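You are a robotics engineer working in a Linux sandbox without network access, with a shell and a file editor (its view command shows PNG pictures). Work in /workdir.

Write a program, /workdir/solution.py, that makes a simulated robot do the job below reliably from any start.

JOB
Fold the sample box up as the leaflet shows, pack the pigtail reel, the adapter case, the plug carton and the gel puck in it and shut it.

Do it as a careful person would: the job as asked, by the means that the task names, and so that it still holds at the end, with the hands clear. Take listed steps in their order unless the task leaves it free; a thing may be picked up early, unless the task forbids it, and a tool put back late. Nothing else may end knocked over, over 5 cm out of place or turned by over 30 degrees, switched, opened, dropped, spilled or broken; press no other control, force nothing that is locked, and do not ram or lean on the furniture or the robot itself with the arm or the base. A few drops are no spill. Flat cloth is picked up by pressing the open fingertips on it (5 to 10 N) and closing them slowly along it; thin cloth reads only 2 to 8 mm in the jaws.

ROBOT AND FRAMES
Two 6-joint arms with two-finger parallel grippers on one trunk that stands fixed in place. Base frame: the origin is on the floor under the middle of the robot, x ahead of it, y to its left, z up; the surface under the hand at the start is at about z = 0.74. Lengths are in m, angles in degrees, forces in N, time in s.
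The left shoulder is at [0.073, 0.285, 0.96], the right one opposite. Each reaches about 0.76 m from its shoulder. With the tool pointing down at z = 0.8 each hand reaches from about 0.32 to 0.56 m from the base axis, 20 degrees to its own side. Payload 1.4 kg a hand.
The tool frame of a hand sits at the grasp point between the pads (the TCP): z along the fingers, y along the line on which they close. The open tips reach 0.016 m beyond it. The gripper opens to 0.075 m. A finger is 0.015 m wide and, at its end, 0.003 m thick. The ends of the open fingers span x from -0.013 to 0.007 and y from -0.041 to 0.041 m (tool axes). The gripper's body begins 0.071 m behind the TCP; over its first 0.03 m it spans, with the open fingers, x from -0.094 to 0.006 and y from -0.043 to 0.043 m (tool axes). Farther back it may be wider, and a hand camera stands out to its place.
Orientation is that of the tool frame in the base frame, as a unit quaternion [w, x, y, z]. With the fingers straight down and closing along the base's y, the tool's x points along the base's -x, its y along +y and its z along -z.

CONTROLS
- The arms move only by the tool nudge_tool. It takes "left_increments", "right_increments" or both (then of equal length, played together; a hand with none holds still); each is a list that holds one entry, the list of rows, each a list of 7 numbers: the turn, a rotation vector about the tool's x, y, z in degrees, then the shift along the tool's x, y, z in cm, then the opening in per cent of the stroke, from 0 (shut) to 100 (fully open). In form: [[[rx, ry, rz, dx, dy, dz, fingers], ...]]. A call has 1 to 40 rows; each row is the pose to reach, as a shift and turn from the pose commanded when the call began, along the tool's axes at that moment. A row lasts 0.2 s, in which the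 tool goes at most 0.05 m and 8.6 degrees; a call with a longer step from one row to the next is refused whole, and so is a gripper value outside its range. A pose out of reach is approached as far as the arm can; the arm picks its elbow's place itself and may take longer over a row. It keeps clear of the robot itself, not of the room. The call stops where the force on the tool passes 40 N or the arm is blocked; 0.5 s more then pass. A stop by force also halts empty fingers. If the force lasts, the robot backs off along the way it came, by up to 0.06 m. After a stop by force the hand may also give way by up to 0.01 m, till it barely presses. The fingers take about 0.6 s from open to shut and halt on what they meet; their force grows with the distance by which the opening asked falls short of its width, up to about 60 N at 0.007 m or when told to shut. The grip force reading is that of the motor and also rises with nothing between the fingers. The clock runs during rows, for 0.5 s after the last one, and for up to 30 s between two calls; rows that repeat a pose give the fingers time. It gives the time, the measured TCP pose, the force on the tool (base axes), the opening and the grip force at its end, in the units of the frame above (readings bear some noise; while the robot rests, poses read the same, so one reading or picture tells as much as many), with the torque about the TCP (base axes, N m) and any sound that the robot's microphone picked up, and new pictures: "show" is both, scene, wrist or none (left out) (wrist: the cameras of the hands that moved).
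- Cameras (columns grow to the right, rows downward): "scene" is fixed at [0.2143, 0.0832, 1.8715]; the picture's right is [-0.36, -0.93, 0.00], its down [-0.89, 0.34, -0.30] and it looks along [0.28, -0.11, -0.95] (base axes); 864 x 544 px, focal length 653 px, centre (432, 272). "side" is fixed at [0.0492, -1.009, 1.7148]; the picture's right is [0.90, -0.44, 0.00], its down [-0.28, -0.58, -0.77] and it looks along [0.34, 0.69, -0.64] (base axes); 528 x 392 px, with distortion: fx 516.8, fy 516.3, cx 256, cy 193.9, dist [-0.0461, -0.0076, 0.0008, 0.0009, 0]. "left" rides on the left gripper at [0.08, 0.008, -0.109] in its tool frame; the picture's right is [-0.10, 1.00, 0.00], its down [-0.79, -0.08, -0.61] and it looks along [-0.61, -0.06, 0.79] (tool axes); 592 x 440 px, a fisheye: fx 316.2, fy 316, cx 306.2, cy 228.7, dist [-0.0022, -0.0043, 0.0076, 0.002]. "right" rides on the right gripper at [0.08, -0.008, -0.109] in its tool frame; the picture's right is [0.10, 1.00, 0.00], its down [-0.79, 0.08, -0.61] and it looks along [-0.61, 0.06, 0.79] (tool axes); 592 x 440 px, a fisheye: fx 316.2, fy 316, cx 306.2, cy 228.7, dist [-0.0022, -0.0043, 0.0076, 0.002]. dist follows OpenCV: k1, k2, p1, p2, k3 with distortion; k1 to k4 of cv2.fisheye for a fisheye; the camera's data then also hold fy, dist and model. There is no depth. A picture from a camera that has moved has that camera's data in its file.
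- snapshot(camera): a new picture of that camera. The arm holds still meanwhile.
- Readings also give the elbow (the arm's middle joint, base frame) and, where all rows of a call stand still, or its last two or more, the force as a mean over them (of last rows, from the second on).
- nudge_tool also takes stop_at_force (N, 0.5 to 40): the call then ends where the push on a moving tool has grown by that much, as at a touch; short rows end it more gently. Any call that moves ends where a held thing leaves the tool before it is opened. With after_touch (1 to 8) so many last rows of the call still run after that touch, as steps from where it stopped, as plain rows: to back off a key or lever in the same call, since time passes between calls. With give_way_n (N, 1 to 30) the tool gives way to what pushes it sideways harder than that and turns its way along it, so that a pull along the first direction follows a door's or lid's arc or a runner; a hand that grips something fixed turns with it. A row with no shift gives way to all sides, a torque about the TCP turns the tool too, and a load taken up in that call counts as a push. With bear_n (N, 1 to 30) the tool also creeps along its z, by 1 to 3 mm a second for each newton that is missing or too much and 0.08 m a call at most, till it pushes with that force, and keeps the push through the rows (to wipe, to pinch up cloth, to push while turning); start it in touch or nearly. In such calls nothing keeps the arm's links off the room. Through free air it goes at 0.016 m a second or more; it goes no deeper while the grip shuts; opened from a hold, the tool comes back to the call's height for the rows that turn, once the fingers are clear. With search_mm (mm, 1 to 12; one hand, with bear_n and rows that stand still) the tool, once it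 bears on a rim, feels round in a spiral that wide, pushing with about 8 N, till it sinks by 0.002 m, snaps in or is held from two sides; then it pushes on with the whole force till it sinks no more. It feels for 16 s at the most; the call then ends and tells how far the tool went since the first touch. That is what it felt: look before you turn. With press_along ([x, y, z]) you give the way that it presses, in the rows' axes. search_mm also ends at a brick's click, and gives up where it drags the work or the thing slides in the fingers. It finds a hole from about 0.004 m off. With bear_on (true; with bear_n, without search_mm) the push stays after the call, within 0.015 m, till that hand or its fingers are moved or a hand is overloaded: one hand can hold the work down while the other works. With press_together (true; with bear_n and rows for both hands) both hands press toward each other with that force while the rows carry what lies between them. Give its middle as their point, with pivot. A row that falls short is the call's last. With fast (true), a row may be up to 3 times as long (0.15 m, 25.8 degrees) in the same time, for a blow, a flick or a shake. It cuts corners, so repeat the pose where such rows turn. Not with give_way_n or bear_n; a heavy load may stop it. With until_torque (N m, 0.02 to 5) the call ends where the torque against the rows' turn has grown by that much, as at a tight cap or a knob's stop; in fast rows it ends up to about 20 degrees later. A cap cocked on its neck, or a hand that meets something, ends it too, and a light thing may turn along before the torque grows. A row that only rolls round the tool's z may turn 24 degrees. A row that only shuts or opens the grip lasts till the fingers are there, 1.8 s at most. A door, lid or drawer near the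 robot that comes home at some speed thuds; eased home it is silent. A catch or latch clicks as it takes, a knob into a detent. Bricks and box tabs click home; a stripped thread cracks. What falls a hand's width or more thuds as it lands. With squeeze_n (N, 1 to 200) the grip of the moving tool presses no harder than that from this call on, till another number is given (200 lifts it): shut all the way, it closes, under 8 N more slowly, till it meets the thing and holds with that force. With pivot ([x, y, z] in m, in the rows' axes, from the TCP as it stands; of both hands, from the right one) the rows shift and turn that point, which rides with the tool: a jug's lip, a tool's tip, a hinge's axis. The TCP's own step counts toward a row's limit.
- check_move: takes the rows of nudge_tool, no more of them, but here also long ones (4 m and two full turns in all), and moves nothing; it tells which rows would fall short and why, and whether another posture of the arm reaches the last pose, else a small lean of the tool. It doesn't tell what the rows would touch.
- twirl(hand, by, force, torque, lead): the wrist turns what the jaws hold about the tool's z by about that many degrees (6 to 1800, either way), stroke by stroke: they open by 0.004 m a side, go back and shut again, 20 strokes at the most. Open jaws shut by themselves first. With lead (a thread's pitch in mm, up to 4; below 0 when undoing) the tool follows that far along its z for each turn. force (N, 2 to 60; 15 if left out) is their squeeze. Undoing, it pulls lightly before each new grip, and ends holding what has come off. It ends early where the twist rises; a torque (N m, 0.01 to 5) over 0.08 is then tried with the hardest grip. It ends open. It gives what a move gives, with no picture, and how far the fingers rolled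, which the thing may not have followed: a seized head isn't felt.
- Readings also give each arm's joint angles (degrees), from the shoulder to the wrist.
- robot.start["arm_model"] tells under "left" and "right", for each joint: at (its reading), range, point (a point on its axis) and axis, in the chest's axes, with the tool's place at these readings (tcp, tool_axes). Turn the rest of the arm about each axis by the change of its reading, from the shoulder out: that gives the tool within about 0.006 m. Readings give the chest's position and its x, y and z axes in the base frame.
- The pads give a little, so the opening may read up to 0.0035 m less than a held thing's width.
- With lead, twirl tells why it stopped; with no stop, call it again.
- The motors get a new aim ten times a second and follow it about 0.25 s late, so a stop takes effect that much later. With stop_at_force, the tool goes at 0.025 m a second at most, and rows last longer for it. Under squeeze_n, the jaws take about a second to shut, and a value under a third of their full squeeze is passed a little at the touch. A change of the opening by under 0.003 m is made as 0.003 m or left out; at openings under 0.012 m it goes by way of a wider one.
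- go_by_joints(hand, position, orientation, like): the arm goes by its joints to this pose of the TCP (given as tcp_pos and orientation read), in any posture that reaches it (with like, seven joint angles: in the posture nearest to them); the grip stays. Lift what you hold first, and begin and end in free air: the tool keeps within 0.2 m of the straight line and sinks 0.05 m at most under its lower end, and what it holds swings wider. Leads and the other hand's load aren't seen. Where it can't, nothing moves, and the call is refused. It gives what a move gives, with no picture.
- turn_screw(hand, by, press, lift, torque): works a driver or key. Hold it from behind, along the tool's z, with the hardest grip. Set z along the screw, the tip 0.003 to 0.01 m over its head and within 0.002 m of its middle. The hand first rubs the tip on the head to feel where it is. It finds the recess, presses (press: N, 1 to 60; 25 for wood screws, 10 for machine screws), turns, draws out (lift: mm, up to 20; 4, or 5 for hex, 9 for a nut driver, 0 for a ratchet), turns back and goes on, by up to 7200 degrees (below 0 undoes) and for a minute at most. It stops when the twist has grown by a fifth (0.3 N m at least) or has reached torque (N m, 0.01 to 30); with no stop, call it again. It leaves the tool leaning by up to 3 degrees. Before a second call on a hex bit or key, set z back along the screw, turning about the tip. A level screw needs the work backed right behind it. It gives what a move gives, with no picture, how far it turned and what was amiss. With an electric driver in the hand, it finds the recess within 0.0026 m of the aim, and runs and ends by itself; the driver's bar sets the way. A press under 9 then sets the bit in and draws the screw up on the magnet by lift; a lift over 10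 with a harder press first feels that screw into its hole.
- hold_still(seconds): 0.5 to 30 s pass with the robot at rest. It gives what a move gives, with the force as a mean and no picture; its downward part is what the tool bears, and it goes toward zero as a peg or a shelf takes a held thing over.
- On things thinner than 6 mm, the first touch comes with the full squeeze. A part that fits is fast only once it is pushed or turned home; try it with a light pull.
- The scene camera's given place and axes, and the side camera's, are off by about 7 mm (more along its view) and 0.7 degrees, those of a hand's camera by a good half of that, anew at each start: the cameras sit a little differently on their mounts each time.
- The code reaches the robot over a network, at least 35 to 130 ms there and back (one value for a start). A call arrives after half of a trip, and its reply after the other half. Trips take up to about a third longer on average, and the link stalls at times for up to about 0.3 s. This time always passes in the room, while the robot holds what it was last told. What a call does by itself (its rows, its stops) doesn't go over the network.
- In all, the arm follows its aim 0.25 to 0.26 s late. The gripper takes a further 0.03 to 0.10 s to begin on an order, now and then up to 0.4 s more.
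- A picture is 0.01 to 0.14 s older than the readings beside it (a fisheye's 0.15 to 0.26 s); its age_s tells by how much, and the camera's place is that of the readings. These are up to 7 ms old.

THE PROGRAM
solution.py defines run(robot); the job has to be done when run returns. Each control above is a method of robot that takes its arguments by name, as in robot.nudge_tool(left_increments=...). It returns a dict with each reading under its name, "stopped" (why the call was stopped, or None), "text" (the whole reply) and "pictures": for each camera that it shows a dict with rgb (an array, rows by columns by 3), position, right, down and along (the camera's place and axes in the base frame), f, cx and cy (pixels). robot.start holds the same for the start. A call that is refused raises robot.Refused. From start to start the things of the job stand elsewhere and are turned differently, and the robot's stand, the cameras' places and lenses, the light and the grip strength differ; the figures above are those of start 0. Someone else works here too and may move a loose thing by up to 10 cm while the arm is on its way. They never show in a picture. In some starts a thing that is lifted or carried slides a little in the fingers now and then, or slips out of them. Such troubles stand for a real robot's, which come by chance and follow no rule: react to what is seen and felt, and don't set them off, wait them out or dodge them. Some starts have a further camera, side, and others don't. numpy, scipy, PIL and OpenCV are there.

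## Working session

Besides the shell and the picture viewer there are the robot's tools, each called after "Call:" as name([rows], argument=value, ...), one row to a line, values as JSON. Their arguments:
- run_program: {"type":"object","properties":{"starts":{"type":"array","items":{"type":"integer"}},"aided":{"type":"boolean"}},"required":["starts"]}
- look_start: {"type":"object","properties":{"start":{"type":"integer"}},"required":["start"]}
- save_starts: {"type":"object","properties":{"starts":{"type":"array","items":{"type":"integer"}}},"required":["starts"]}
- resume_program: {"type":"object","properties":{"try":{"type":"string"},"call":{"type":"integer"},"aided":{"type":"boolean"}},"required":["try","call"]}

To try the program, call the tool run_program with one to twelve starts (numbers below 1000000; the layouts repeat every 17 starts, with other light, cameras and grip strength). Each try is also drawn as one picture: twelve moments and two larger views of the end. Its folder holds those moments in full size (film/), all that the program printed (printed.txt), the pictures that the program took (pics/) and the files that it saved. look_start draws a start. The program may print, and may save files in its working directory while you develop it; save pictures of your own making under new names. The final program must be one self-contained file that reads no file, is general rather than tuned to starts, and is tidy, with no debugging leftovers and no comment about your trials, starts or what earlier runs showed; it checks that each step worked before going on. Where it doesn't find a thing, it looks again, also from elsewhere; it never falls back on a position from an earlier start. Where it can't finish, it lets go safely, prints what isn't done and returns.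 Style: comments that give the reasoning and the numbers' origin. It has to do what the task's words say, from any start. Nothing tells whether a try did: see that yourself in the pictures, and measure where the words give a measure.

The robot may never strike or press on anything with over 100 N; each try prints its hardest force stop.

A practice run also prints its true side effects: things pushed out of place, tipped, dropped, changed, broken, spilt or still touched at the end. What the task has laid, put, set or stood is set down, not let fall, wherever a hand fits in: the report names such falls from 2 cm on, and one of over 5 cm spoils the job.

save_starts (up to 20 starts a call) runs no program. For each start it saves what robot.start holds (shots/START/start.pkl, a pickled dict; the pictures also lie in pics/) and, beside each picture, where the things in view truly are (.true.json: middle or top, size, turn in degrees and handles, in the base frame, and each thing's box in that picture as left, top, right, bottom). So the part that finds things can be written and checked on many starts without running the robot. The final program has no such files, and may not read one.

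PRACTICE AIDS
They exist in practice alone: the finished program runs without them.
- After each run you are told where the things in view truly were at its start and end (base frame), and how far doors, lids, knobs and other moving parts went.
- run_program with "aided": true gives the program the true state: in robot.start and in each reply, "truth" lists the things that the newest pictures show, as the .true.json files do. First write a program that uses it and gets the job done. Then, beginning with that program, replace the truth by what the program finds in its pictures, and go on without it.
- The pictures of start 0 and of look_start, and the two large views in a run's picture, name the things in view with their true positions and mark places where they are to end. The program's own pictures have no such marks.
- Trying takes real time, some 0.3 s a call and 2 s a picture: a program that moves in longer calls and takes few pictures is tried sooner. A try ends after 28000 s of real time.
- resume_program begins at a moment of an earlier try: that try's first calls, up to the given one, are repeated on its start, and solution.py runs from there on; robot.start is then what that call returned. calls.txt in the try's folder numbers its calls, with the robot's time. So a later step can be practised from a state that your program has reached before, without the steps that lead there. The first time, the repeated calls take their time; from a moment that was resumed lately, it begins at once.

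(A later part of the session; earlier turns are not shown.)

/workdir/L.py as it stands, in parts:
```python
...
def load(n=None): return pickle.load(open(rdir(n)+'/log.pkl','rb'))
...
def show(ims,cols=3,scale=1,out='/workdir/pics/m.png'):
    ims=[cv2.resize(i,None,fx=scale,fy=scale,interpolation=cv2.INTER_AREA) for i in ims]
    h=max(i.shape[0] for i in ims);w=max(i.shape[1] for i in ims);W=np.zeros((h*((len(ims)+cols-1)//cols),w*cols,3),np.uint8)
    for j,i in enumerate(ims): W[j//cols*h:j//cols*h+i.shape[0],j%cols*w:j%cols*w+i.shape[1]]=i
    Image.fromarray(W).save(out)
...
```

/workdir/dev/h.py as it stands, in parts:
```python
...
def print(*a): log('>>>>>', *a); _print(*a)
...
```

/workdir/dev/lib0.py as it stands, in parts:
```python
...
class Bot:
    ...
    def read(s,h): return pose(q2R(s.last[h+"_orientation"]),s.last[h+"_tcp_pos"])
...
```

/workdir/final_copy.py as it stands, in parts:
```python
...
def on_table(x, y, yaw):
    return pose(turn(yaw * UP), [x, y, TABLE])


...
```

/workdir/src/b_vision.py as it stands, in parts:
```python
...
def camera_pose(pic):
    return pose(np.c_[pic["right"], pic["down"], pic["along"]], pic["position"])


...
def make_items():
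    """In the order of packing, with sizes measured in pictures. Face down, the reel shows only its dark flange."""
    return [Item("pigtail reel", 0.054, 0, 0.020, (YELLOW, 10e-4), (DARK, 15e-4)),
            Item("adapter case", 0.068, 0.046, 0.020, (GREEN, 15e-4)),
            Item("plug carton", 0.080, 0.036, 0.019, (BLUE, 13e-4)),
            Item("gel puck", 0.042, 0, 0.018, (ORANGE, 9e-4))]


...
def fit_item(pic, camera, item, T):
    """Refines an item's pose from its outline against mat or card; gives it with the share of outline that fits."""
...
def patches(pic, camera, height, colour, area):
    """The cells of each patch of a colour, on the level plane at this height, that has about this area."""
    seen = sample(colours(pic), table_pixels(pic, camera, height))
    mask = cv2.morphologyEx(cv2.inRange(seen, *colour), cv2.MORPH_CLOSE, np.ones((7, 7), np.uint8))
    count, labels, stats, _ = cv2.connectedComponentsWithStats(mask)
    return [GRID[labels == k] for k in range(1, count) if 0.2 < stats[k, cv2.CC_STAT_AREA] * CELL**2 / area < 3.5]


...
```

```bash
cd /workdir && cat src/c_robot.py
```

```text
# ---------------------------------------------------------------- moving the soft arms

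class Trouble(Exception):
    """A step has not worked."""


# A leg of a move: where the tool is truly to go, the jaws' gap, the force that the point `at` is to
# push with there, the length of a row, the number of rows to stay on for, and the torque to turn with.
Leg = namedtuple("Leg", "pose gap push step wait at twist", defaults=(None, ZERO, 0.02, 0, TIP, ZERO))

STIFFNESS = np.array([80, 80, 80, 10, 10, 10.0])  # N m per radian, from how far the joints yield to a push
LAG = np.array([[-0.35, -1.35, -1.0, -0.9, -0.8, -0.6], [0.35, 1.0, 0.7, 0.8, 0.6, 0.6]])  # by friction, each way
SLACK = 0.125  # an arm 0.15 m from its command counts as blocked


def read_pose(reply, hand):
    return pose(Rotation.from_quat(np.roll(reply[hand + "_orientation"], -1)).as_matrix(), reply[hand + "_tcp_pos"])


def steps_between(A, B, length, degrees):
    D = inv(A) @ B
    return int(np.ceil(max(np.linalg.norm(D[:3, 3]) / length, np.linalg.norm(turn_of(D)) / degrees, 1e-3)))


class Arm:
    """Turns true poses and forces into rows that allow for the joints' offsets, friction and give."""

    def __init__(self, hand, start, estimate):
        self.hand, self.estimate = hand, estimate
        self.command = self.reading = read_pose(start, hand)
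        self.gap = self.gap_read = start[hand + "_finger_gap"]
        self.push, self.lead, self.lag, self.adrift = np.zeros(6), np.zeros(6), LAG, False
        self.aim = self.read_joints()
        pic = start["pictures"][hand]
        self.given_mount = inv(self.reading) @ camera_pose(pic)
        self.mount = fit_mount(pic, self.given_mount, self.gap)

    def read_joints(self):
        return joints(self.hand, self.reading)[0]

    def true_joints(self):
        return self.read_joints() + self.estimate.offsets(self.hand)

    def pose(self):
        return tool_at(self.hand, self.true_joints())

    def aimed_pose(self):
        return tool_at(self.hand, self.aim + self.estimate.offsets(self.hand))

    def trim(self):
        """At rest in free air: learns from its miss how far each joint trails its command that way."""
        miss = self.aim - self.read_joints()
        self.lag = np.clip(self.lag + 0.7 * miss * (self.lead == self.lag), LAG - 0.8, LAG + 0.8)
        self.aim, self.lead = self.read_joints(), self.lead + miss

    def row(self, q, gap, push, at):
        """The pose to command so that the joints truly come to q."""
        before, self.aim = self.aim, q - self.estimate.offsets(self.hand)
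        self.lead = np.clip(self.lead + 8 * (self.aim - before), *self.lag)
        give, plain = np.degrees(torques(self.hand, q, at, push) / STIFFNESS), tool_at(self.hand, self.aim)
        for share in np.arange(1, 0, -0.05):
            T = tool_at(self.hand, np.clip(self.aim + self.lead + share * give, LOW + 2, HIGH - 2))
            if np.linalg.norm(T[:3, 3] - plain[:3, 3]) < SLACK:
                break
        self.gap, self.push = self.gap if gap is None else gap, push
        return T, self.gap

    def rows(self, legs):
        """Straight lines to legs that name a pose; a sweep of the joints to those that name six angles."""
        rows = []
        for leg in legs:
            q0, A, push = self.aim + self.estimate.offsets(self.hand), self.aimed_pose(), self.push
            more = np.r_[leg.push, leg.twist] - push
            if leg.pose.ndim == 1:
                n = max(steps_between(A, tool_at(self.hand, leg.pose), leg.step, 7), int(abs(leg.pose - q0).max() / 7))
                path = [q0 + (leg.pose - q0) * (i + 1) / n for i in range(n)]
            else:
                n = max(steps_between(A, leg.pose, leg.step, 6), int(np.linalg.norm(more) / 4))
                path, margins = zip(*(joints(self.hand, between(A, leg.pose, (i + 1) / n)) for i in range(n)))
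                if min(margins) < -4:
                    raise Trouble(f"a pose is out of the {self.hand} hand's reach")
            rows += [self.row(q, leg.gap, push + more * (i + 1) / n, leg.at) for i, q in enumerate(path)]
            rows += rows[-1:] * leg.wait
        return rows

    def increments(self, rows):
        """Rows as nudge_tool takes them, from the pose now commanded."""
        steps = [(inv(self.command) @ T, min(100, 100 * gap / STROKE)) for T, gap in rows]
        return [[np.r_[turn_of(D), 100 * D[:3, 3], opening].tolist() for D, opening in steps]]


def split(start, rows):
    """Cuts rows that are longer than nudge_tool allows."""
    result = []
    for T, gap in rows:
        parts = steps_between(start, T, 0.049, 8.5)
        result += [(between(start, T, (j + 1) / parts), gap) for j in range(parts)]
        start = T
    return result


class Rig:
    """The robot with what is known of it and of the box."""

    def __init__(self, robot):
        self.robot, self.estimate = robot, Estimate()
        self.arms = {hand: Arm(hand, robot.start, self.estimate) for hand in HANDS}
        self.reply, self.items, self.rests, self.clicks = robot.start, make_items(), {}, 0
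        self.stand = self.lid_away = None

    def call(self, control, **arguments):
        try:
            reply = getattr(self.robot, control)(**arguments)
        except self.robot.Refused as refusal:
            raise Trouble(refusal) from refusal
        if "time" in reply:
            self.reply = reply
            self.clicks += sum(line.count("click") for line in reply["text"].splitlines() if line.startswith("heard"))
            for hand, arm in self.arms.items():
                before = arm.read_joints()
                arm.reading, arm.gap_read = read_pose(reply, hand), reply[hand + "_finger_gap"]
                travel = np.linalg.norm(arm.read_joints() - before)
                if travel > 0.3:
                    self.estimate.arm_moved(hand, travel)
        return reply

    def has_let_up(self, hand):
        """An overload between two calls acts as a stop of which no reply tells, except that a hard push is gone."""
        return -self.arms[hand].push[2] > 8 and np.linalg.norm(self.reply[hand + "_contact_force"]) < 4

    def move(self, legs, sliding=False, **options):
        """Plays each hand's legs together; raises Trouble where the robot stops them.

        The robot also stops where card slides out from between the fingers; with `sliding` the move
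        then goes on. A stop takes the push off both hands, so the other one is told its pose again."""
        try:
            rows = {hand: self.arms[hand].rows(legs[hand]) for hand in legs}
            while any(rows.values()):
                rows = {hand: split(self.arms[hand].command, rows[hand]) for hand in rows}
                count = max(map(len, rows.values()))
                rows = {hand: rest + rest[-1:] * (count - len(rest)) for hand, rest in rows.items()}
                arguments = {hand + "_increments": self.arms[hand].increments(rows[hand][:40]) for hand in rows}
                reply, done = self.call("nudge_tool", show="none", **arguments, **options), 40
                for hand in rows:
                    self.arms[hand].command = rows[hand][:40][-1][0]
                    self.arms[hand].adrift |= "out of reach" in reply["text"]
                if reply["stopped"]:
                    for hand, arm in self.arms.items():
                        rows.setdefault(hand, [(arm.command, arm.gap)] * count)
                        arm.command = arm.reading
                    if not (sliding and "left the tool" in reply["stopped"]):
                        raise Trouble(reply["stopped"])
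                    done = min(done, count - 1, *map(int, re.findall(r"row (\d+)", reply["stopped"])))
                elif any(self.has_let_up(hand) for hand in HANDS if hand not in rows):
                    for arm in self.arms.values():
                        arm.command, arm.adrift = arm.reading, True
                    raise Trouble("the hand that held the box down has let up")
                if max(map(float, re.findall(r"short by ([\d.]+) m", reply["text"])), default=0) > 0.008:
                    raise Trouble("an arm fell short of its pose")
                rows = {hand: rest[done:] for hand, rest in rows.items()}
        except Trouble:
            for arm in self.arms.values():
                arm.aim, arm.push, arm.lead = arm.read_joints(), np.zeros(6), np.zeros(6)
            raise

    def anchor(self, hand):
        """Rows count from the last command, which isn't known after one that fell short; this sets it anew."""
        arm = self.arms[hand]
        T = tool_at(hand, arm.aim + arm.lead)
        self.note(f"!! anchor {np.round(arm.aim - arm.read_joints(), 1)}")
        self.call("go_by_joints", hand=hand, position=T[:3, 3].tolist(),
                  orientation=np.roll(Rotation.from_matrix(T[:3, :3]).as_quat(), 1).tolist())
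        arm.command, arm.adrift = T, False

    def go(self, hand, *legs, **options):
        self.move({hand: legs}, **options)

    def picture(self, camera, settle=True):
        """A fisheye's picture is up to 0.26 s old, so the arm first comes to rest."""
        if settle and camera in HANDS:
            self.call("hold_still", seconds=0.5)
        pic = dict(self.call("snapshot", camera=camera)["pictures"][camera])
        if camera in HANDS:
            arm = self.arms[camera]
            pic.update(hand=camera, mount=arm.mount, joints=joints(camera, camera_pose(pic) @ inv(arm.given_mount))[0])
        return pic

    def look(self, camera, *doubts):
        """Brings the estimate up to date. Each doubt lists options for creases that may not be as expected."""
        pic = self.picture(camera)
        for options in doubts:
            self.estimate.reconsider([pic], options)
        self.estimate.update(pic)
        return pic

    def angle(self, crease):
        return self.estimate.angles()[crease]

    def place_of(self, panel="base", angles=()):
        """The motion that takes a panel from the flat blank to the table, with these creases changed."""
        return self.estimate.box() @ frames({**self.estimate.angles(), **dict(angles)})[panel]


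# Corners of the gripper's body, of its wider rail, of the wrist and of the camera.
HULL = np.array([(x, s * y, z) for s in (-1, 1) for x, y, z in (
    (-0.094, 0.043, -0.071), (0.006, 0.043, -0.071), (-0.094, 0.055, -0.1), (0.006, 0.055, -0.1),
    (-0.085, 0.04, -0.2), (0.0, 0.04, -0.2), (0.1, 0.02, -0.1))])


def ease(hand, poses):
    """The least room along these poses, in degrees to a joint's limit or in mm round the hand's body.

    Besides the table there are the robot's own beam and trunk, with the margin that check_move keeps round them."""
    def room(T):
        x, y, z = apply(T, HULL).T
        gaps = z - TABLE - 0.006, np.maximum(x - 0.175, z - 0.885), np.maximum(x - 0.03, abs(y) - 0.13)
        return min(joints(hand, T)[1] - 2, 1000 * np.min(gaps))

    return min(map(room, poses))


def easiest(hand, options, poses_of, cost=lambda option: 0):
    """The option whose poses leave 12 degrees of room, or come nearest to that, at the least cost."""
    best = max(reversed(options), key=lambda option: min(12, ease(hand, poses_of(option))) - cost(option))
    if ease(hand, poses_of(best)) < 0:
        raise Trouble(f"the {hand} hand can't reach")
    return best


def headroom(rig):
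    """The height over the table at which the fingertips clear the box."""
    return max(0.09, rig.estimate.rim()[:, 2].max() - TABLE + 0.04)


def travel(rig, hand, T, gap=None):
    """Goes up, sweeps across by the joints and comes down to T."""
    def raised(T):
        """High up, the arm reaches only with the fingers pitched outward."""
        tip = apply(T, TIP)
        lift, across = shift(max(0, TABLE + headroom(rig) - tip[2]) * UP), unit(np.cross(tip - shoulder(hand), UP))
        options = [lift @ about(tip, pitch * across) @ T for pitch in (0, 6, -6, 12, -12, 18, 24, 30, 36)]
        return max(options, key=lambda option: min(joints(hand, option)[1], joints(hand, T)[1], 6))

    up = Leg(raised(rig.arms[hand].aimed_pose()), step=0.035)
    rig.go(hand, up, Leg(joints(hand, raised(T))[0], gap, step=0.04), Leg(T, step=0.025))


def park(rig, hand):
    """Beside the work and out of the scene camera's way, with the hand's own camera turned a little towards it."""
    arm, R = rig.arms[hand], turn(-18 * SIDE[hand] * UP)
    T = tool(R @ [0.26, 0, -1], -R[:, 0], [0.33, 0.34 * SIDE[hand], TABLE + 0.17])
    if steps_between(arm.aimed_pose(), T, 0.02, 6) > 1:
        travel(rig, hand, T, STROKE)
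    if arm.adrift or abs(arm.aim - arm.read_joints())[:3].max() > 1.6:
        rig.anchor(hand)


def home_in(rig, hand, target, within=0.002):
    """Looks and corrects in free air until the fingertips stand at target(), which follows the estimate.

    Creases that are 10 degrees off put an edge 0.009 m off; beyond that the box must have been moved."""
    arm = rig.arms[hand]
    for _ in range(3):
        if not rig.estimate.explains(rig.look(hand), 0.009):
            raise Trouble("the box isn't as it was last seen")
        if np.linalg.norm(apply(arm.pose(), TIP) - apply(target(), TIP)) < within:
            return
        arm.trim()
        rig.go(hand, Leg(target()))


def let_go(rig, hands=HANDS):
    """Takes the push off the hands, opens them a little and backs each out along its fingers."""
    hands = [hand for hand in hands if rig.arms[hand].pose()[2, 3] < TABLE + headroom(rig) + 0.02]
    for hand in hands:
        arm = rig.arms[hand]
        with suppress(Trouble):
            rig.go(hand, Leg(arm.pose()), Leg(arm.pose(), max(0.03, arm.gap_read + 0.008), wait=2), sliding=True)
    for hand in hands:
        for _ in range(3):
            with suppress(Trouble):
                rig.go(hand, Leg(rig.arms[hand].aimed_pose() @ shift(-0.02 * UP), step=0.01), sliding=True)


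def stand_back(rig):
    """Parks the hands; one that the other was in the way of gets a second turn."""
    for hand in 2 * HANDS:
        with suppress(Trouble):
            park(rig, hand)


def views(rig):
    """Pictures from above and from the parked hands, then from each hand at other places, as long as wanted."""
    stand_back(rig)
    for camera in ("scene", *HANDS):
        yield rig.picture(camera)
    for x, y in ((0.3, 0.42), (0.46, 0.42), (0.44, 0.14), (0.3, 0.12)):
        for hand in HANDS:
            place = np.array([x, y * SIDE[hand], TABLE + 0.2])
            outward = unit((place - shoulder(hand)) * [1, 1, 0])
            with suppress(Trouble):
                travel(rig, hand, tool(0.5 * outward - UP, -outward, place))
                pic = rig.picture(hand)
                park(rig, hand)
                yield pic


def survey(rig, *doubts, known=True):
    """Stands back and finds the box and the creases in doubt afresh; gives the three pictures.

    Where that doesn't explain the picture from above, the box is sought anywhere and every crease is doubted."""
    def refind(pic):
        T = find_box(pic, estimate.camera(pic), estimate.angles(), estimate.box() if known else None)
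        if T is not None:
            estimate.put_box(T, 8, 3)
        return T is not None

    stand_back(rig)
    estimate, pics = rig.estimate, [rig.picture(camera, settle=camera == "left") for camera in ("scene", *HANDS)]
    for attempt in range(4):
        if not (refind(pics[0]) or any(map(refind, views(rig)))):
            raise Trouble("the box can't be found")
        # The creases are judged from a closer fit, made on a copy so that no picture counts twice.
        closer = copy.deepcopy(estimate)
        closer.update(pics[0])
        for options in doubts:
            closer.reconsider(pics, options)
            for crease in options[0]:
                estimate.expect(crease, closer.angles()[crease], 4)
        if closer.explains(pics[0]):
            break
        if attempt == 1:
            known, doubts = False, (*doubts, *[each(crease, 0, 100) for crease in Estimate.CREASE])
    else:
        raise Trouble("the box doesn't look as it should")
    for pic in pics:
        estimate.update(pic)
    rig.note("survey", pics=pics)
    return pics


def each(crease, low, high):
    return [{crease: angle} for angle in range(low, high + 1, 5)]


def until(rig, what, step, done, *doubts, tries=4):
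    """Does a step and looks at the outcome, again and again until it is done."""
    for _ in range(tries):
        if done():
            return
        try:
            step()
        except Trouble as trouble:
            print(f"While {what}: {trouble}.")
            let_go(rig)
        survey(rig, *doubts)
    if not done():
        raise Trouble(f"{what} hasn't worked")
```

```bash
cd /workdir && cat > t116.py <<'E'
exec(open('L.py').read())
d='/workdir/runs/086_start116/pics/'
def P(n):
    p=json.load(open(d+n+'.json')); p['rgb']=np.array(Image.open(d+n+'.png').convert('RGB')); return p
items=make_items()
for n in ['764_scene','768_scene','785_scene','814_scene','847_scene','917_scene']:
    p=P(n); C=camera_pose(p)
    print(n)
    for it in items:
        out=[]
        for look in it.looks:
            for cells in patches(p,C,it.height,*look):
                long = np.linalg.eigh(np.cov(cells.T))[1][:, 1]
                yaws = np.degrees(np.arctan2(long[1], long[0])) + np.array([0] if it.round else [0, 60, -60])
                f=max([fit_item(p,C,it,on_table(*cells.mean(0),y)) for y in yaws],key=lambda f:f[1])
                out.append((np.round(cells.mean(0),3).tolist(),len(cells),np.round(f[0][:2,3],3).tolist(),round(f[1],2)))
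        print('  ',it.name,out)
ims=[cv2.resize(P(n)['rgb'][230:400,370:600],None,fx=2.6,fy=2.6,interpolation=cv2.INTER_CUBIC) for n in ['764_scene','785_scene','814_scene','917_scene']]
ims+= [P(n)['rgb'] for n in ['771_right','774_right','778_right','781_right','821_left','827_left','835_left','841_left']]
show(ims,4,0.8)
E
python3 t116.py
```

```text
764_scene
   pigtail reel [([0.365, 0.014], 227, [0.366, 0.013], np.float64(0.7)), ([0.355, -0.001], 84, [0.366, 0.013], np.float64(0.7)), ([0.377, 0.026], 95, [0.366, 0.013], np.float64(0.7)), ([0.895, 0.14], 363, [0.895, 0.14], np.float64(0.0))]
   adapter case [([0.411, 0.068], 403, [0.413, 0.069], np.float64(0.91))]
   plug carton [([0.396, -0.038], 82, [0.401, -0.04], np.float64(0.48))]
   gel puck [([0.354, -0.291], 177, [0.353, -0.301], np.float64(1.0))]
768_scene
   pigtail reel [([0.365, 0.014], 227, [0.366, 0.014], np.float64(0.57)), ([0.356, -0.001], 88, [0.365, 0.014], np.float64(0.59)), ([0.378, 0.025], 103, [0.365, 0.014], np.float64(0.57)), ([0.895, 0.162], 269, [0.895, 0.162], np.float64(0.0))]
   adapter case [([0.411, 0.068], 402, [0.413, 0.069], np.float64(0.87))]
   plug carton [([0.395, -0.039], 80, [0.402, -0.042], np.float64(0.43))]
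   gel puck [([0.354, -0.291], 177, [0.353, -0.301], np.float64(1.0))]
785_scene
   pigtail reel [([0.364, 0.014], 224, [0.365, 0.014], np.float64(0.68)), ([0.354, 0.0], 83, [0.365, 0.014], np.float64(0.68)), ([0.377, 0.027], 89, [0.365, 0.014], np.float64(0.61)), ([0.895, 0.161], 279, [0.895, 0.161], np.float64(0.0))]
   adapter case [([0.411, 0.068], 409, [0.412, 0.07], np.float64(0.74))]
   plug carton [([0.395, -0.039], 81, [0.402, -0.041], np.float64(0.43))]
   gel puck [([0.459, 0.036], 262, [0.462, 0.038], np.float64(0.61))]
814_scene
   pigtail reel [([0.364, 0.014], 222, [0.365, 0.014], np.float64(0.7)), ([0.371, 0.008], 235, [0.365, 0.014], np.float64(0.7)), ([0.895, 0.138], 371, [0.895, 0.138], np.float64(0.0))]
   adapter case [([0.411, 0.068], 409, [0.412, 0.069], np.float64(0.76))]
   plug carton [([0.391, -0.042], 74, [0.4, -0.04], np.float64(0.43)), ([0.434, 0.009], 69, [0.448, 0.02], np.float64(0.59))]
   gel puck [([0.459, 0.036], 262, [0.462, 0.038], np.float64(0.61))]
847_scene
   pigtail reel [([0.361, 0.016], 227, [0.361, 0.016], np.float64(0.61)), ([0.352, 0.001], 82, [0.361, 0.016], np.float64(0.64)), ([0.373, 0.03], 97, [0.361, 0.016], np.float64(0.59)), ([0.895, 0.14], 363, [0.895, 0.14], np.float64(0.0))]
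   adapter case [([0.411, 0.068], 408, [0.412, 0.069], np.float64(0.98))]
   plug carton [([0.394, -0.04], 67, [0.4, -0.04], np.float64(0.43)), ([0.438, 0.012], 68, [0.447, 0.02], np.float64(0.7))]
   gel puck [([0.459, 0.036], 257, [0.462, 0.038], np.float64(0.64))]
917_scene
   pigtail reel [([0.361, 0.016], 227, [0.361, 0.016], np.float64(0.59)), ([0.351, 0.001], 83, [0.36, 0.016], np.float64(0.57)), ([0.373, 0.03], 94, [0.36, 0.016], np.float64(0.55)), ([0.895, 0.137], 369, [0.895, 0.137], np.float64(0.0))]
   adapter case [([0.411, 0.068], 409, [0.411, 0.068], np.float64(0.96))]
   plug carton [([0.396, -0.041], 77, [0.403, -0.042], np.float64(0.43)), ([0.44, 0.01], 71, [0.447, 0.019], np.float64(0.65))]
   gel puck [([0.459, 0.036], 260, [0.462, 0.038], np.float64(0.59))]
```

View /workdir/pics/m.png

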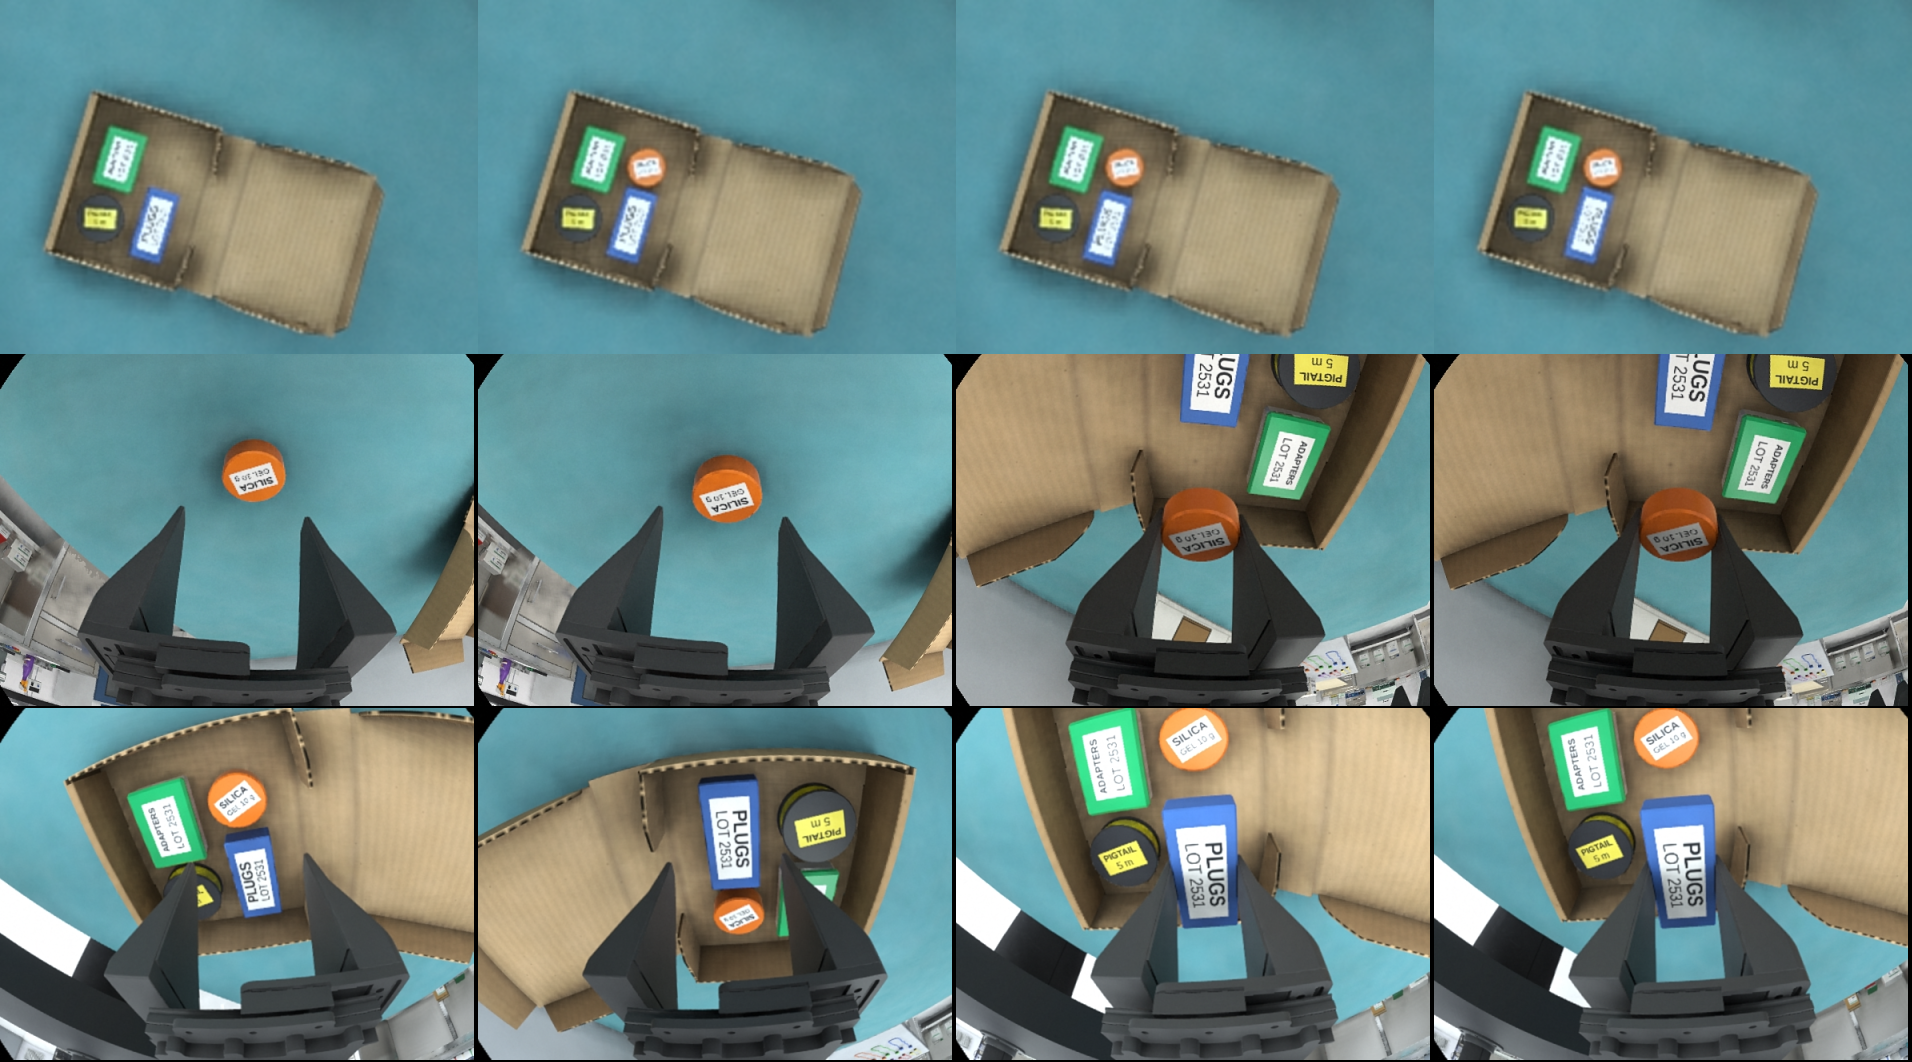

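```bash
cd /workdir && sed -n 1,400p src/e_fold.py
```

```text
# ---------------------------------------------------------------- pinching, holding and creasing

SET = 0.59  # a crease that is held bent for some seconds keeps this share of the angle
YIELD = 1.3  # N m per m of crease: the torque at which the card sets, from the wrist's readings
SIDE_OF = {"left": -1, "right": 1}  # the sign of the box's x at each hand's side, with the lid away from the robot

# Where the box is worked on, chosen from the arms' reach.
# With the lid away it lies at the first of two places, or as far towards the second as the leaflet's stand demands.
LID_AWAY = on_table(0.39, -0.035, -92), on_table(0.37, -0.07, -96)
LID_RIGHT = on_table(0.39, 0.03, 180)
LID_RAISED = on_table(0.43, 0.04, 183)
PACKING = on_table(0.41, 0.02, 232)


def spring(panel, angle, rest=0):
    """The torque that holds a crease at this angle. A new one yields at 14 degrees, an old one where it was bent to."""
    _, _, axis, outline = PANELS[panel]
    return YIELD * np.ptp(outline @ axis[:2]) * np.clip((angle - rest) / max(14, rest / SET - rest), 0, 1)


def press(rig, hand, point, force, lean=25):
    """Holds the box down at a point of it with the shut fingers, which lean out of the other hand's way."""
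    def target(option, height=0.0):
        pitch, flip = option
        z = turn(-pitch * Y) @ (-UP * cos(lean) - SIDE[hand] * Y * sin(lean))
        return tool(z, flip * X, apply(rig.estimate.box(), [*point, CARD + 0.001 + height]))

    way = easiest(hand, [(pitch, flip) for pitch in range(-10, 31, 5) for flip in (-1, 1)],
                  lambda o: [target(o), target(o, 0.04)], lambda o: abs(o[0]) / 5)
    park(rig, OTHER[hand])
    travel(rig, hand, target(way, 0.03), 0)
    home_in(rig, hand, lambda: target(way, 0.03), 0.006)
    rig.go(hand, Leg(target(way), step=0.007), Leg(target(way), push=-force * UP))


def let_up(rig, hand):
    rig.go(hand, Leg(rig.arms[hand].aimed_pose()))
    park(rig, hand)


def plan_pinch(hand, places, point, into, leans=range(-40, 41, 5)):
    """The grip on a panel, in the flat blank's frame, that the hand can keep through these places of it.

    The fingertips lie at `point`; the fingers run along `into`, leaning in the card's plane as little as may be."""
    def grip(option):
        z = turn(option[0] * UP) @ into
        return tool(z, option[1] * np.cross(UP, z), np.array([*point, CARD / 2][:3]))

    options = [(lean, flip) for lean in leans for flip in (-1, 1)]
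    return grip(easiest(hand, options, lambda o: [P @ grip(o) for P in places], lambda o: abs(o[0]) / 8))


def check_card(rig, hand):
    """The jaws read about 2 mm on one layer of card and 9 mm on the rolled front wall."""
    if not 0.0008 < rig.arms[hand].gap_read < 0.013:
        raise Trouble(f"the {hand} hand hasn't got the card")


def shut_on_card(rig, hand, leg):
    rig.go(hand, leg._replace(gap=0, wait=5), squeeze_n=200)
    rig.note("pinched", hand)
    check_card(rig, hand)


def pinch(rig, hand, panel, G, depth, gap=0.04, ahead=0):
    """Takes a standing panel over its edge; the hand may come turned `ahead` degrees into the fold."""
    def taken():
        return rig.place_of(panel, {panel: rig.angle(panel) + ahead}) @ G

    def astride(back=0.0):
        return shift(apply(rig.place_of(panel) @ G, TIP) - apply(taken(), TIP)) @ taken() @ shift(-back * UP)

    travel(rig, hand, astride(depth + 0.018), gap)
    home_in(rig, hand, lambda: astride(depth + 0.012), 0.003)
    rig.go(hand, Leg(astride(), step=0.01))
    shut_on_card(rig, hand, Leg(taken(), step=0.006))
    rig.estimate.expect(panel, rig.angle(panel) + ahead, 4)


def follow_grip(rig, hand, panel, G):
    """The box slides with a pinch, so the hand's pose tells where it has got to."""
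    check_card(rig, hand)
    T, grip = rig.arms[hand].pose(), frames(rig.estimate.angles())[panel] @ G
    B = on_table(0, 0, yaw_of(T @ inv(grip)))
    rig.estimate.put_box(shift(apply(T, TIP) - apply(B @ grip, TIP)) @ B, 6, 4)


def unhand(rig, hand, depth, gap=0.03):
    T = rig.arms[hand].aimed_pose()
    rig.go(hand, Leg(T, gap, wait=2), Leg(T @ shift(-(depth + 0.02) * UP), step=0.015), sliding=True)


def turning(T, place, crease, torque, down):
    """The leg to T that presses down and turns with this torque about a crease, whose panel is at `place`."""
    axis, push = place[:3, :3] @ PANELS[crease][2], -down * UP
    torque -= np.cross(apply(T, TIP) - apply(place, PANELS[crease][1]), push) @ axis
    return Leg(T, push=push, twist=torque * axis)


def bending(rig, G, crease, span=np.inf, panel=None):
    """Legs that hold a pinched panel with a crease at an angle.

    Where no other hand holds the box, the table takes the torque `span` from the crease, so the hand presses down."""
    def leg(angle, torque):
        T = rig.place_of(panel or crease, {crease: angle}) @ G
        return turning(T, rig.place_of(crease, {crease: angle}), crease, torque, 2.5 + torque / span)

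    return leg


def crease_over(rig, hand, crease, top, leg, back_to=None, **options):
    """Folds a crease to `top` with leg(angle, torque), waits for the card to set and follows it back."""
    before, rest = rig.rests.get(crease, 0), SET * top
    rig.go(hand, *[leg(a, spring(crease, a, before)) for a in np.arange(top, rig.angle(crease), -5)[::-1]],
           leg(top, spring(crease, top, rest)), **options)
    rig.call("hold_still", seconds=4)
    rig.note("held", hand)
    rig.go(hand, *[leg(a, spring(crease, a, rest)) for a in np.linspace(top, rest if back_to is None else back_to, 12)],
           **options)
    rig.rests[crease] = rest
    rig.estimate.expect(crease, rest if back_to is None else back_to, 5)


# ---------------------------------------------------------------- moving the box

def is_at(rig, goal):
    D = inv(goal) @ rig.estimate.box()
    return np.linalg.norm(D[:2, 3]) < 0.018 and abs(yaw_of(D)) < 4.5


# The middles of the ears and wings: a push on so small a panel meets the mat's friction right under the finger.
SPOTS = [np.array([s * x, y, CARD]) for s in (-1, 1) for x, y in ((0.113, -0.098), (0.113, 0.096), (0.103, 0.2))]


def way_to(rig, goal):
    return [between(rig.estimate.box(), goal, t) for t in np.linspace(0, 1, 8)]


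def stand_gap(rig, places, enough=0.015):
    """How near the flat blank comes to the leaflet's stand at these places."""
    rim = np.vstack([apply(B, RIM[1])[:, :2] for B in places])
    return min(enough, rig.stand.query(rim)[0].min())


def next_stroke(rig, goal):
    """A turn of over 60 degrees, or one that would brush the stand, is made about the blank's middle, off the stand."""
    yaw = yaw_of(rig.estimate.box())
    swing = wrap(yaw_of(goal) - yaw)
    if abs(swing) < 12 or abs(swing) < 60 and stand_gap(rig, way_to(rig, goal)[1:]) > 0.005:
        return goal
    yaw += swing / np.ceil(abs(swing) / 60)
    options = [on_table(0.42, y, yaw) @ shift(-0.063 * Y) for y in (-0.1, -0.115, -0.13, -0.145)]
    return max(options, key=lambda B: stand_gap(rig, way_to(rig, B)[1:]))


def slide_blank(rig, goal):
    """Draws the flat blank towards goal with both hands: fingers grip card (0.8) better than the mat does (0.5)."""
    def touching(hand, hold, B, height=0.001):
        spot, pitch = hold
        place = apply(B, spot + height * UP)
        outward = unit((place - shoulder(hand)) * [1, 1, 0])
        return tool(outward * sin(pitch) - UP * cos(pitch) - 0.25 * SIDE[hand] * Y, -X - 0.3 * outward, place)

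    def merit(hand, hold):
        return min(12, ease(hand, [touching(hand, hold, B, h) for B in ends for h in (0, 0.03)])) - abs(hold[1]) / 6

    def worth(pair):
        """The hands need 0.14 m beside each other."""
        apart = min((B[:3, :3] @ (pair["left"][0] - pair["right"][0]))[1] for B in ends)
        return min(merit(hand, pair[hand]) for hand in HANDS) + 10 * apart - 1000 * max(0, 0.14 - apart)

    goal = next_stroke(rig, goal)
    ends = rig.estimate.box(), goal
    lefts, rights = ([max(((spot, pitch) for pitch in range(-10, 50, 4)), key=lambda hold: merit(hand, hold))
                      for spot in SPOTS] for hand in HANDS)
    holds = max(({"left": left, "right": right} for left in lefts for right in rights), key=worth)
    for hand in HANDS:
        travel(rig, hand, touching(hand, holds[hand], rig.estimate.box(), 0.025), 0)
    for hand in HANDS:
        home_in(rig, hand, lambda: touching(hand, holds[hand], rig.estimate.box(), 0.025), 0.005)
    start, drag = rig.estimate.box(), dict.fromkeys(HANDS, ZERO)
    aims = {hand: touching(hand, holds[hand], start) for hand in HANDS}
    rig.move({hand: [Leg(T, step=0.012), Leg(T, push=-10 * UP, wait=1)] for hand, T in aims.items()})
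    # The mat's friction isn't known, so each hand adds to its pull by how far it trails: 0.2 N a millimetre.
    for t in np.r_[np.linspace(0, 1, 1 + steps_between(start, goal, 0.025, 10))[1:], [1] * 3]:
        aims = {hand: touching(hand, holds[hand], between(start, goal, t)) for hand in HANDS}
        rig.move({hand: [Leg(T, push=drag[hand] - 10 * UP, wait=1)] for hand, T in aims.items()})
        lags = {hand: (apply(T, TIP) - apply(rig.arms[hand].pose(), TIP)) * [1, 1, 0] for hand, T in aims.items()}
        if t == 1 and max(map(np.linalg.norm, lags.values())) < 0.005:
            break
        for hand in HANDS:
            drag[hand] = drag[hand] + 200 * lags[hand]
            drag[hand] *= min(1, 7 / np.linalg.norm(drag[hand]))
    rig.note("slid", *HANDS)
    rig.move({hand: [Leg(T, push=-6 * UP), Leg(T), Leg(shift(0.05 * UP) @ T)] for hand, T in aims.items()})
    rig.estimate.put_box(goal, 12, 4)


def take_wall(rig, hand, wall, places):
    """Pinches the middle of a side or of the rolled front wall, in a way that suits these places of the box."""
    point, into = ((0, -0.098, 0.0049), Y) if wall == "front" else ((0.1115 * wall[1], 0), -wall[1] * X)
    G = plan_pinch(hand, [B @ frames(rig.estimate.angles())[wall] for B in places], point, into)
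    pinch(rig, hand, wall, G, 0.025, 0.034)
    return G


def bring(rig, hand, wall, G, goal):
    """Draws the box to goal by a pinched wall."""
    grip = frames(rig.estimate.angles())[wall] @ G
    if not is_at(rig, goal):
        rig.go(hand, *[Leg(shift(0.006 * UP) @ B @ grip, step=0.012) for B in way_to(rig, goal)],
               Leg(goal @ grip, push=-UP, step=0.005))
        follow_grip(rig, hand, wall, G)


def place_box(rig, goal):
    """Brings the box to goal with the first hand that reaches a standing wall all the way."""
    if is_at(rig, goal):
        return
    sides = [("side", s) for s in (-1, 1) if rig.angle(("side", s)) > 55]
    walls = ["front"] if rig.angle("inner") > 85 else sides
    if not walls:
        slide_blank(rig, goal)
        survey(rig)
        return
    holds = [(hand, wall) for hand in HANDS for wall in walls]
    hand, wall = max(holds, key=lambda hold: wall_ease(rig, *hold, goal))
    park(rig, OTHER[hand])
    G = take_wall(rig, hand, wall, way_to(rig, goal))
    bring(rig, hand, wall, G, goal)
    unhand(rig, hand, 0.025)
    rig.look(hand)


def wall_ease(rig, hand, wall, goal):
    """How easily an upright hand keeps hold of a wall on the box's way to goal."""
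    middle, along = (-0.073 * Y, X) if wall == "front" else (0.0915 * wall[1] * X, Y)
    return max(ease(hand, [B @ tool(-UP, flip * along, middle + 0.022 * UP) for B in way_to(rig, goal)])
               for flip in (-1, 1))


# ---------------------------------------------------------------- the leaflet's steps 2 and 3: sides and ears

def ear_height(rig, s):
    return apply(rig.place_of(("ear", s, 1)), [0.1135 * s, 0.115, 0])[2] - TABLE


def raise_ear(rig, hand, force):
    """Gives the far ear a set, so that a finger can get under the flat blank.

    A finger stands on the table, pushes its pad against the ear's bevelled corner and lifts it by friction."""
    s = SIDE_OF[hand]
    ear, gap = ("ear", s, 1), 0.045
    corner, inward = np.array([s * 0.1296, 0.1156, 0.0007]), np.array([-0.89 * s, -0.45, 0])

    def leg(option, offset=ZERO, push=ZERO, angle=0, **more):
        lean, flip = option
        z = (inward * sin(8) - UP * cos(8)) * cos(lean) + np.cross(UP, inward) * sin(lean)
        x = flip * np.cross(inward * cos(8) + UP * sin(8), z)
        point = finger(-np.sign(np.cross(z, x) @ inward), gap)
        B, F = rig.estimate.box(), frames({ear: angle})[ear]
        return Leg(B @ tool(z, x, apply(F, corner) + offset, point), gap, (B @ F)[:3, :3] @ push, 0.004, at=point,
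                   **more)

    def fingertip():
        return apply(inv(rig.estimate.box()) @ rig.arms[hand].pose(), leg(way).at)

    way = easiest(hand, [(lean, flip) for lean in range(-24, 25, 3) for flip in (-1, 1)],
                  lambda o: [leg(o, angle=a).pose for a in (0, 50)], lambda o: abs(o[0]) / 3)
    travel(rig, hand, leg(way, 0.012 * (UP - inward)).pose, gap)
    home_in(rig, hand, lambda: leg(way, 0.012 * (UP - inward)).pose)
    rig.go(hand, leg(way, -0.01 * inward, -5 * UP, wait=2), leg(way, ZERO, 5 * inward - 4 * UP),
           leg(way, ZERO, (force + 1) * inward - 3 * UP, wait=2))
    rig.note("at the edge", hand)
    # The soft arm trails by a varying amount, so the lift goes on until the fingertip is high enough.
    for angles in ((4, 8, 16), (24,), (32,), (40,), (48,), (56,), (64,), (72,)):
        rig.go(hand, *[leg(way, ZERO, force * inward + 1.5 * UP, a) for a in angles])
        lost = (fingertip() - corner)[0] * -s > 0.016
        if lost or fingertip()[2] > 0.031:
            break
    rig.note(f"lift {force} {angles[-1]} {np.round(1000 * fingertip())}", hand)
    if not lost:
        rig.call("hold_still", seconds=3)
    rig.go(hand, leg(way, -0.03 * inward + 0.02 * lost * UP, ZERO, angles[-1])._replace(step=0.01))
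    rig.estimate.box_touched()
    rig.estimate.expect(ear, 20 * (not lost), 8)
    rig.look(hand, each(ear, 0, 50))


def get_under(rig, hand, G, slope):
    """Slips a finger under the raised ear and pinches it, which lifts the side to `slope`."""
    s = SIDE_OF[hand]
    side, ear = ("side", s), ("ear", s, 1)

    def under(back=0.0, up=0.0):
        """With the jaws 0.04 m open, the lower fingertip just clears the table."""
        offset = (back - 0.007 * sin(slope)) * s * X + (up + 0.007 * cos(slope)) * UP
        return shift(rig.estimate.box()[:3, :3] @ offset) @ rig.place_of(side, {side: slope}) @ G

    travel(rig, hand, under(0.04, 0.012), 0.04)
    home_in(rig, hand, lambda: under(0.035, 0.008))
    inward = -s * rig.estimate.box()[:3, 0]
    rig.go(hand, Leg(under(0.03), push=-2 * UP, step=0.004), Leg(under(), push=3 * inward - UP, step=0.005))
    rig.note("under", hand)
    rig.estimate.expect(ear, 0, 5)
    shut_on_card(rig, hand, bending(rig, G, side, 0.16, ear)(slope, spring(side, slope)))
    rig.estimate.expect(side, slope, 4)


def fold_side(rig, hand):
    """The side is turned by its far ear, whose crease is stiff that way, as far as the wrist goes."""
    s = SIDE_OF[hand]
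    side, ear, slope, top = ("side", s), ("ear", s, 1), 35, 132
    place_box(rig, rig.lid_away)
    G = plan_pinch(hand, [rig.place_of(side, {side: a}) for a in (slope, 90, top)], (0.1135 * s, 0.103), -s * X)
    if rig.angle(side) > slope:
        pinch(rig, hand, ear, G, 0.021)
    else:
        press(rig, OTHER[hand], (-0.04 * s, 0.03), 18)
        for force in (8, 11, 13):
            if ear_height(rig, s) < 0.009:
                raise_ear(rig, hand, force)
        if ear_height(rig, s) < 0.009:
            raise Trouble("the ear won't come off the table")
        get_under(rig, hand, G, slope)
        let_up(rig, OTHER[hand])
    crease_over(rig, hand, side, top, bending(rig, G, side, 0.16, ear))
    follow_grip(rig, hand, ear, G)
    rig.estimate.expect(ear, 8, 8)
    unhand(rig, hand, 0.021, 0.04)


def lay_over(rig, hand):
    """Presses the side farther over with a fingertip, so that it comes to stand upright by itself.

    On a side that leans out, the ears stand too high for the front wall to roll over them. Each push starts
    from where the finger has got to; one that ran ahead of the soft arm would slide down and lose its lever.
    From 135 degrees on the ears meet the flat walls and are bent back, so it goes only a little farther."""
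    def leg(angle, force=0.0, clear=0.0):
        P = rig.place_of(side, {side: angle})
        T = tool(turn(-10 * Y) @ -UP, -X, apply(P, [0.1265 * s, 0, -0.003 - clear]))
        return Leg(T, 0, force * P[:3, 2], 0.01)

    def reached():
        """The fingertip trails the card's middle by 2 mm, which is 3 degrees."""
        x, _, z = apply(inv(rig.estimate.box()) @ rig.arms[hand].pose(), TIP)
        return np.degrees(np.arctan2(z - CARD / 2, s * x - 0.0915)) + 3

    s = SIDE_OF[hand]
    side, force, top = ("side", s), 3, 143
    travel(rig, hand, leg(rig.angle(side), clear=0.02).pose, 0)
    home_in(rig, hand, lambda: leg(rig.angle(side), clear=0.016).pose, 0.003)
    angle = rig.angle(side)
    while angle < top and force < 12:
        rig.go(hand, leg(min(top + 6, angle + 12), force))
        before, angle = angle, reached()
        force += angle < before + 5
    rig.call("hold_still", seconds=4)
    rig.note(f"over {angle:.0f} {force}", hand)
    # Straight up, since the edge slips past a finger that follows it back, which then drags the side outward.
    rig.go(hand, leg(angle), Leg(shift(0.055 * UP) @ leg(angle).pose, step=0.008))
    rig.estimate.expect(side, max(rig.angle(side), SET * angle), 5)
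    rig.estimate.box_touched()
    rig.look(hand, each(side, 65, 105), *[each(("ear", s, end), -40, 20) for end in (-1, 1)])
    rig.note("laid over", hand)


def fold_ear(rig, hand, end):
    """At the near ear the wrist can't roll all the way, so the hand comes already turned into the fold.

    It leans towards the crease, which keeps it 3 cm off the hand that holds the box down.
    An ear that springs back to less than 80 degrees stands out over the next wall's crease and jams it."""
    s, top = SIDE_OF[hand], 141
    ear = ("ear", s, end)
    ahead = max(0, 40 - rig.angle(ear)) * (end < 0)
    G = plan_pinch(hand, [rig.place_of(ear, {ear: a}) for a in np.linspace(rig.angle(ear) + ahead, top, 6)],
                   (0.1135 * s, 0.105 * end), end * Y * sin(15) - s * X * cos(15), range(-9, 10, 3))
    pinch(rig, hand, ear, G, 0.021, 0.05, ahead)
    crease_over(rig, hand, ear, top, bending(rig, G, ear))
    check_card(rig, hand)
    rig.estimate.box_touched()
    unhand(rig, hand, 0.021)
    rig.look(hand)


def fold_ears(rig, hand):
    """The side lifts the box against the hand that holds it down, so that one presses lightly until the ears' turn."""
    s = SIDE_OF[hand]
    place_box(rig, rig.lid_away)
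    press(rig, OTHER[hand], (-0.04 * s, 0), 9, 29)
    for _ in range(2):
        if rig.angle(("side", s)) < 81 and max(rig.angle(("ear", s, end)) for end in (-1, 1)) < 55:
            lay_over(rig, hand)
    rig.go(OTHER[hand], Leg(rig.arms[OTHER[hand]].aimed_pose(), push=-16 * UP))
    for end in (1, -1):
        if rig.angle(("ear", s, end)) < 70:
            fold_ear(rig, hand, end)
    let_up(rig, OTHER[hand])
```

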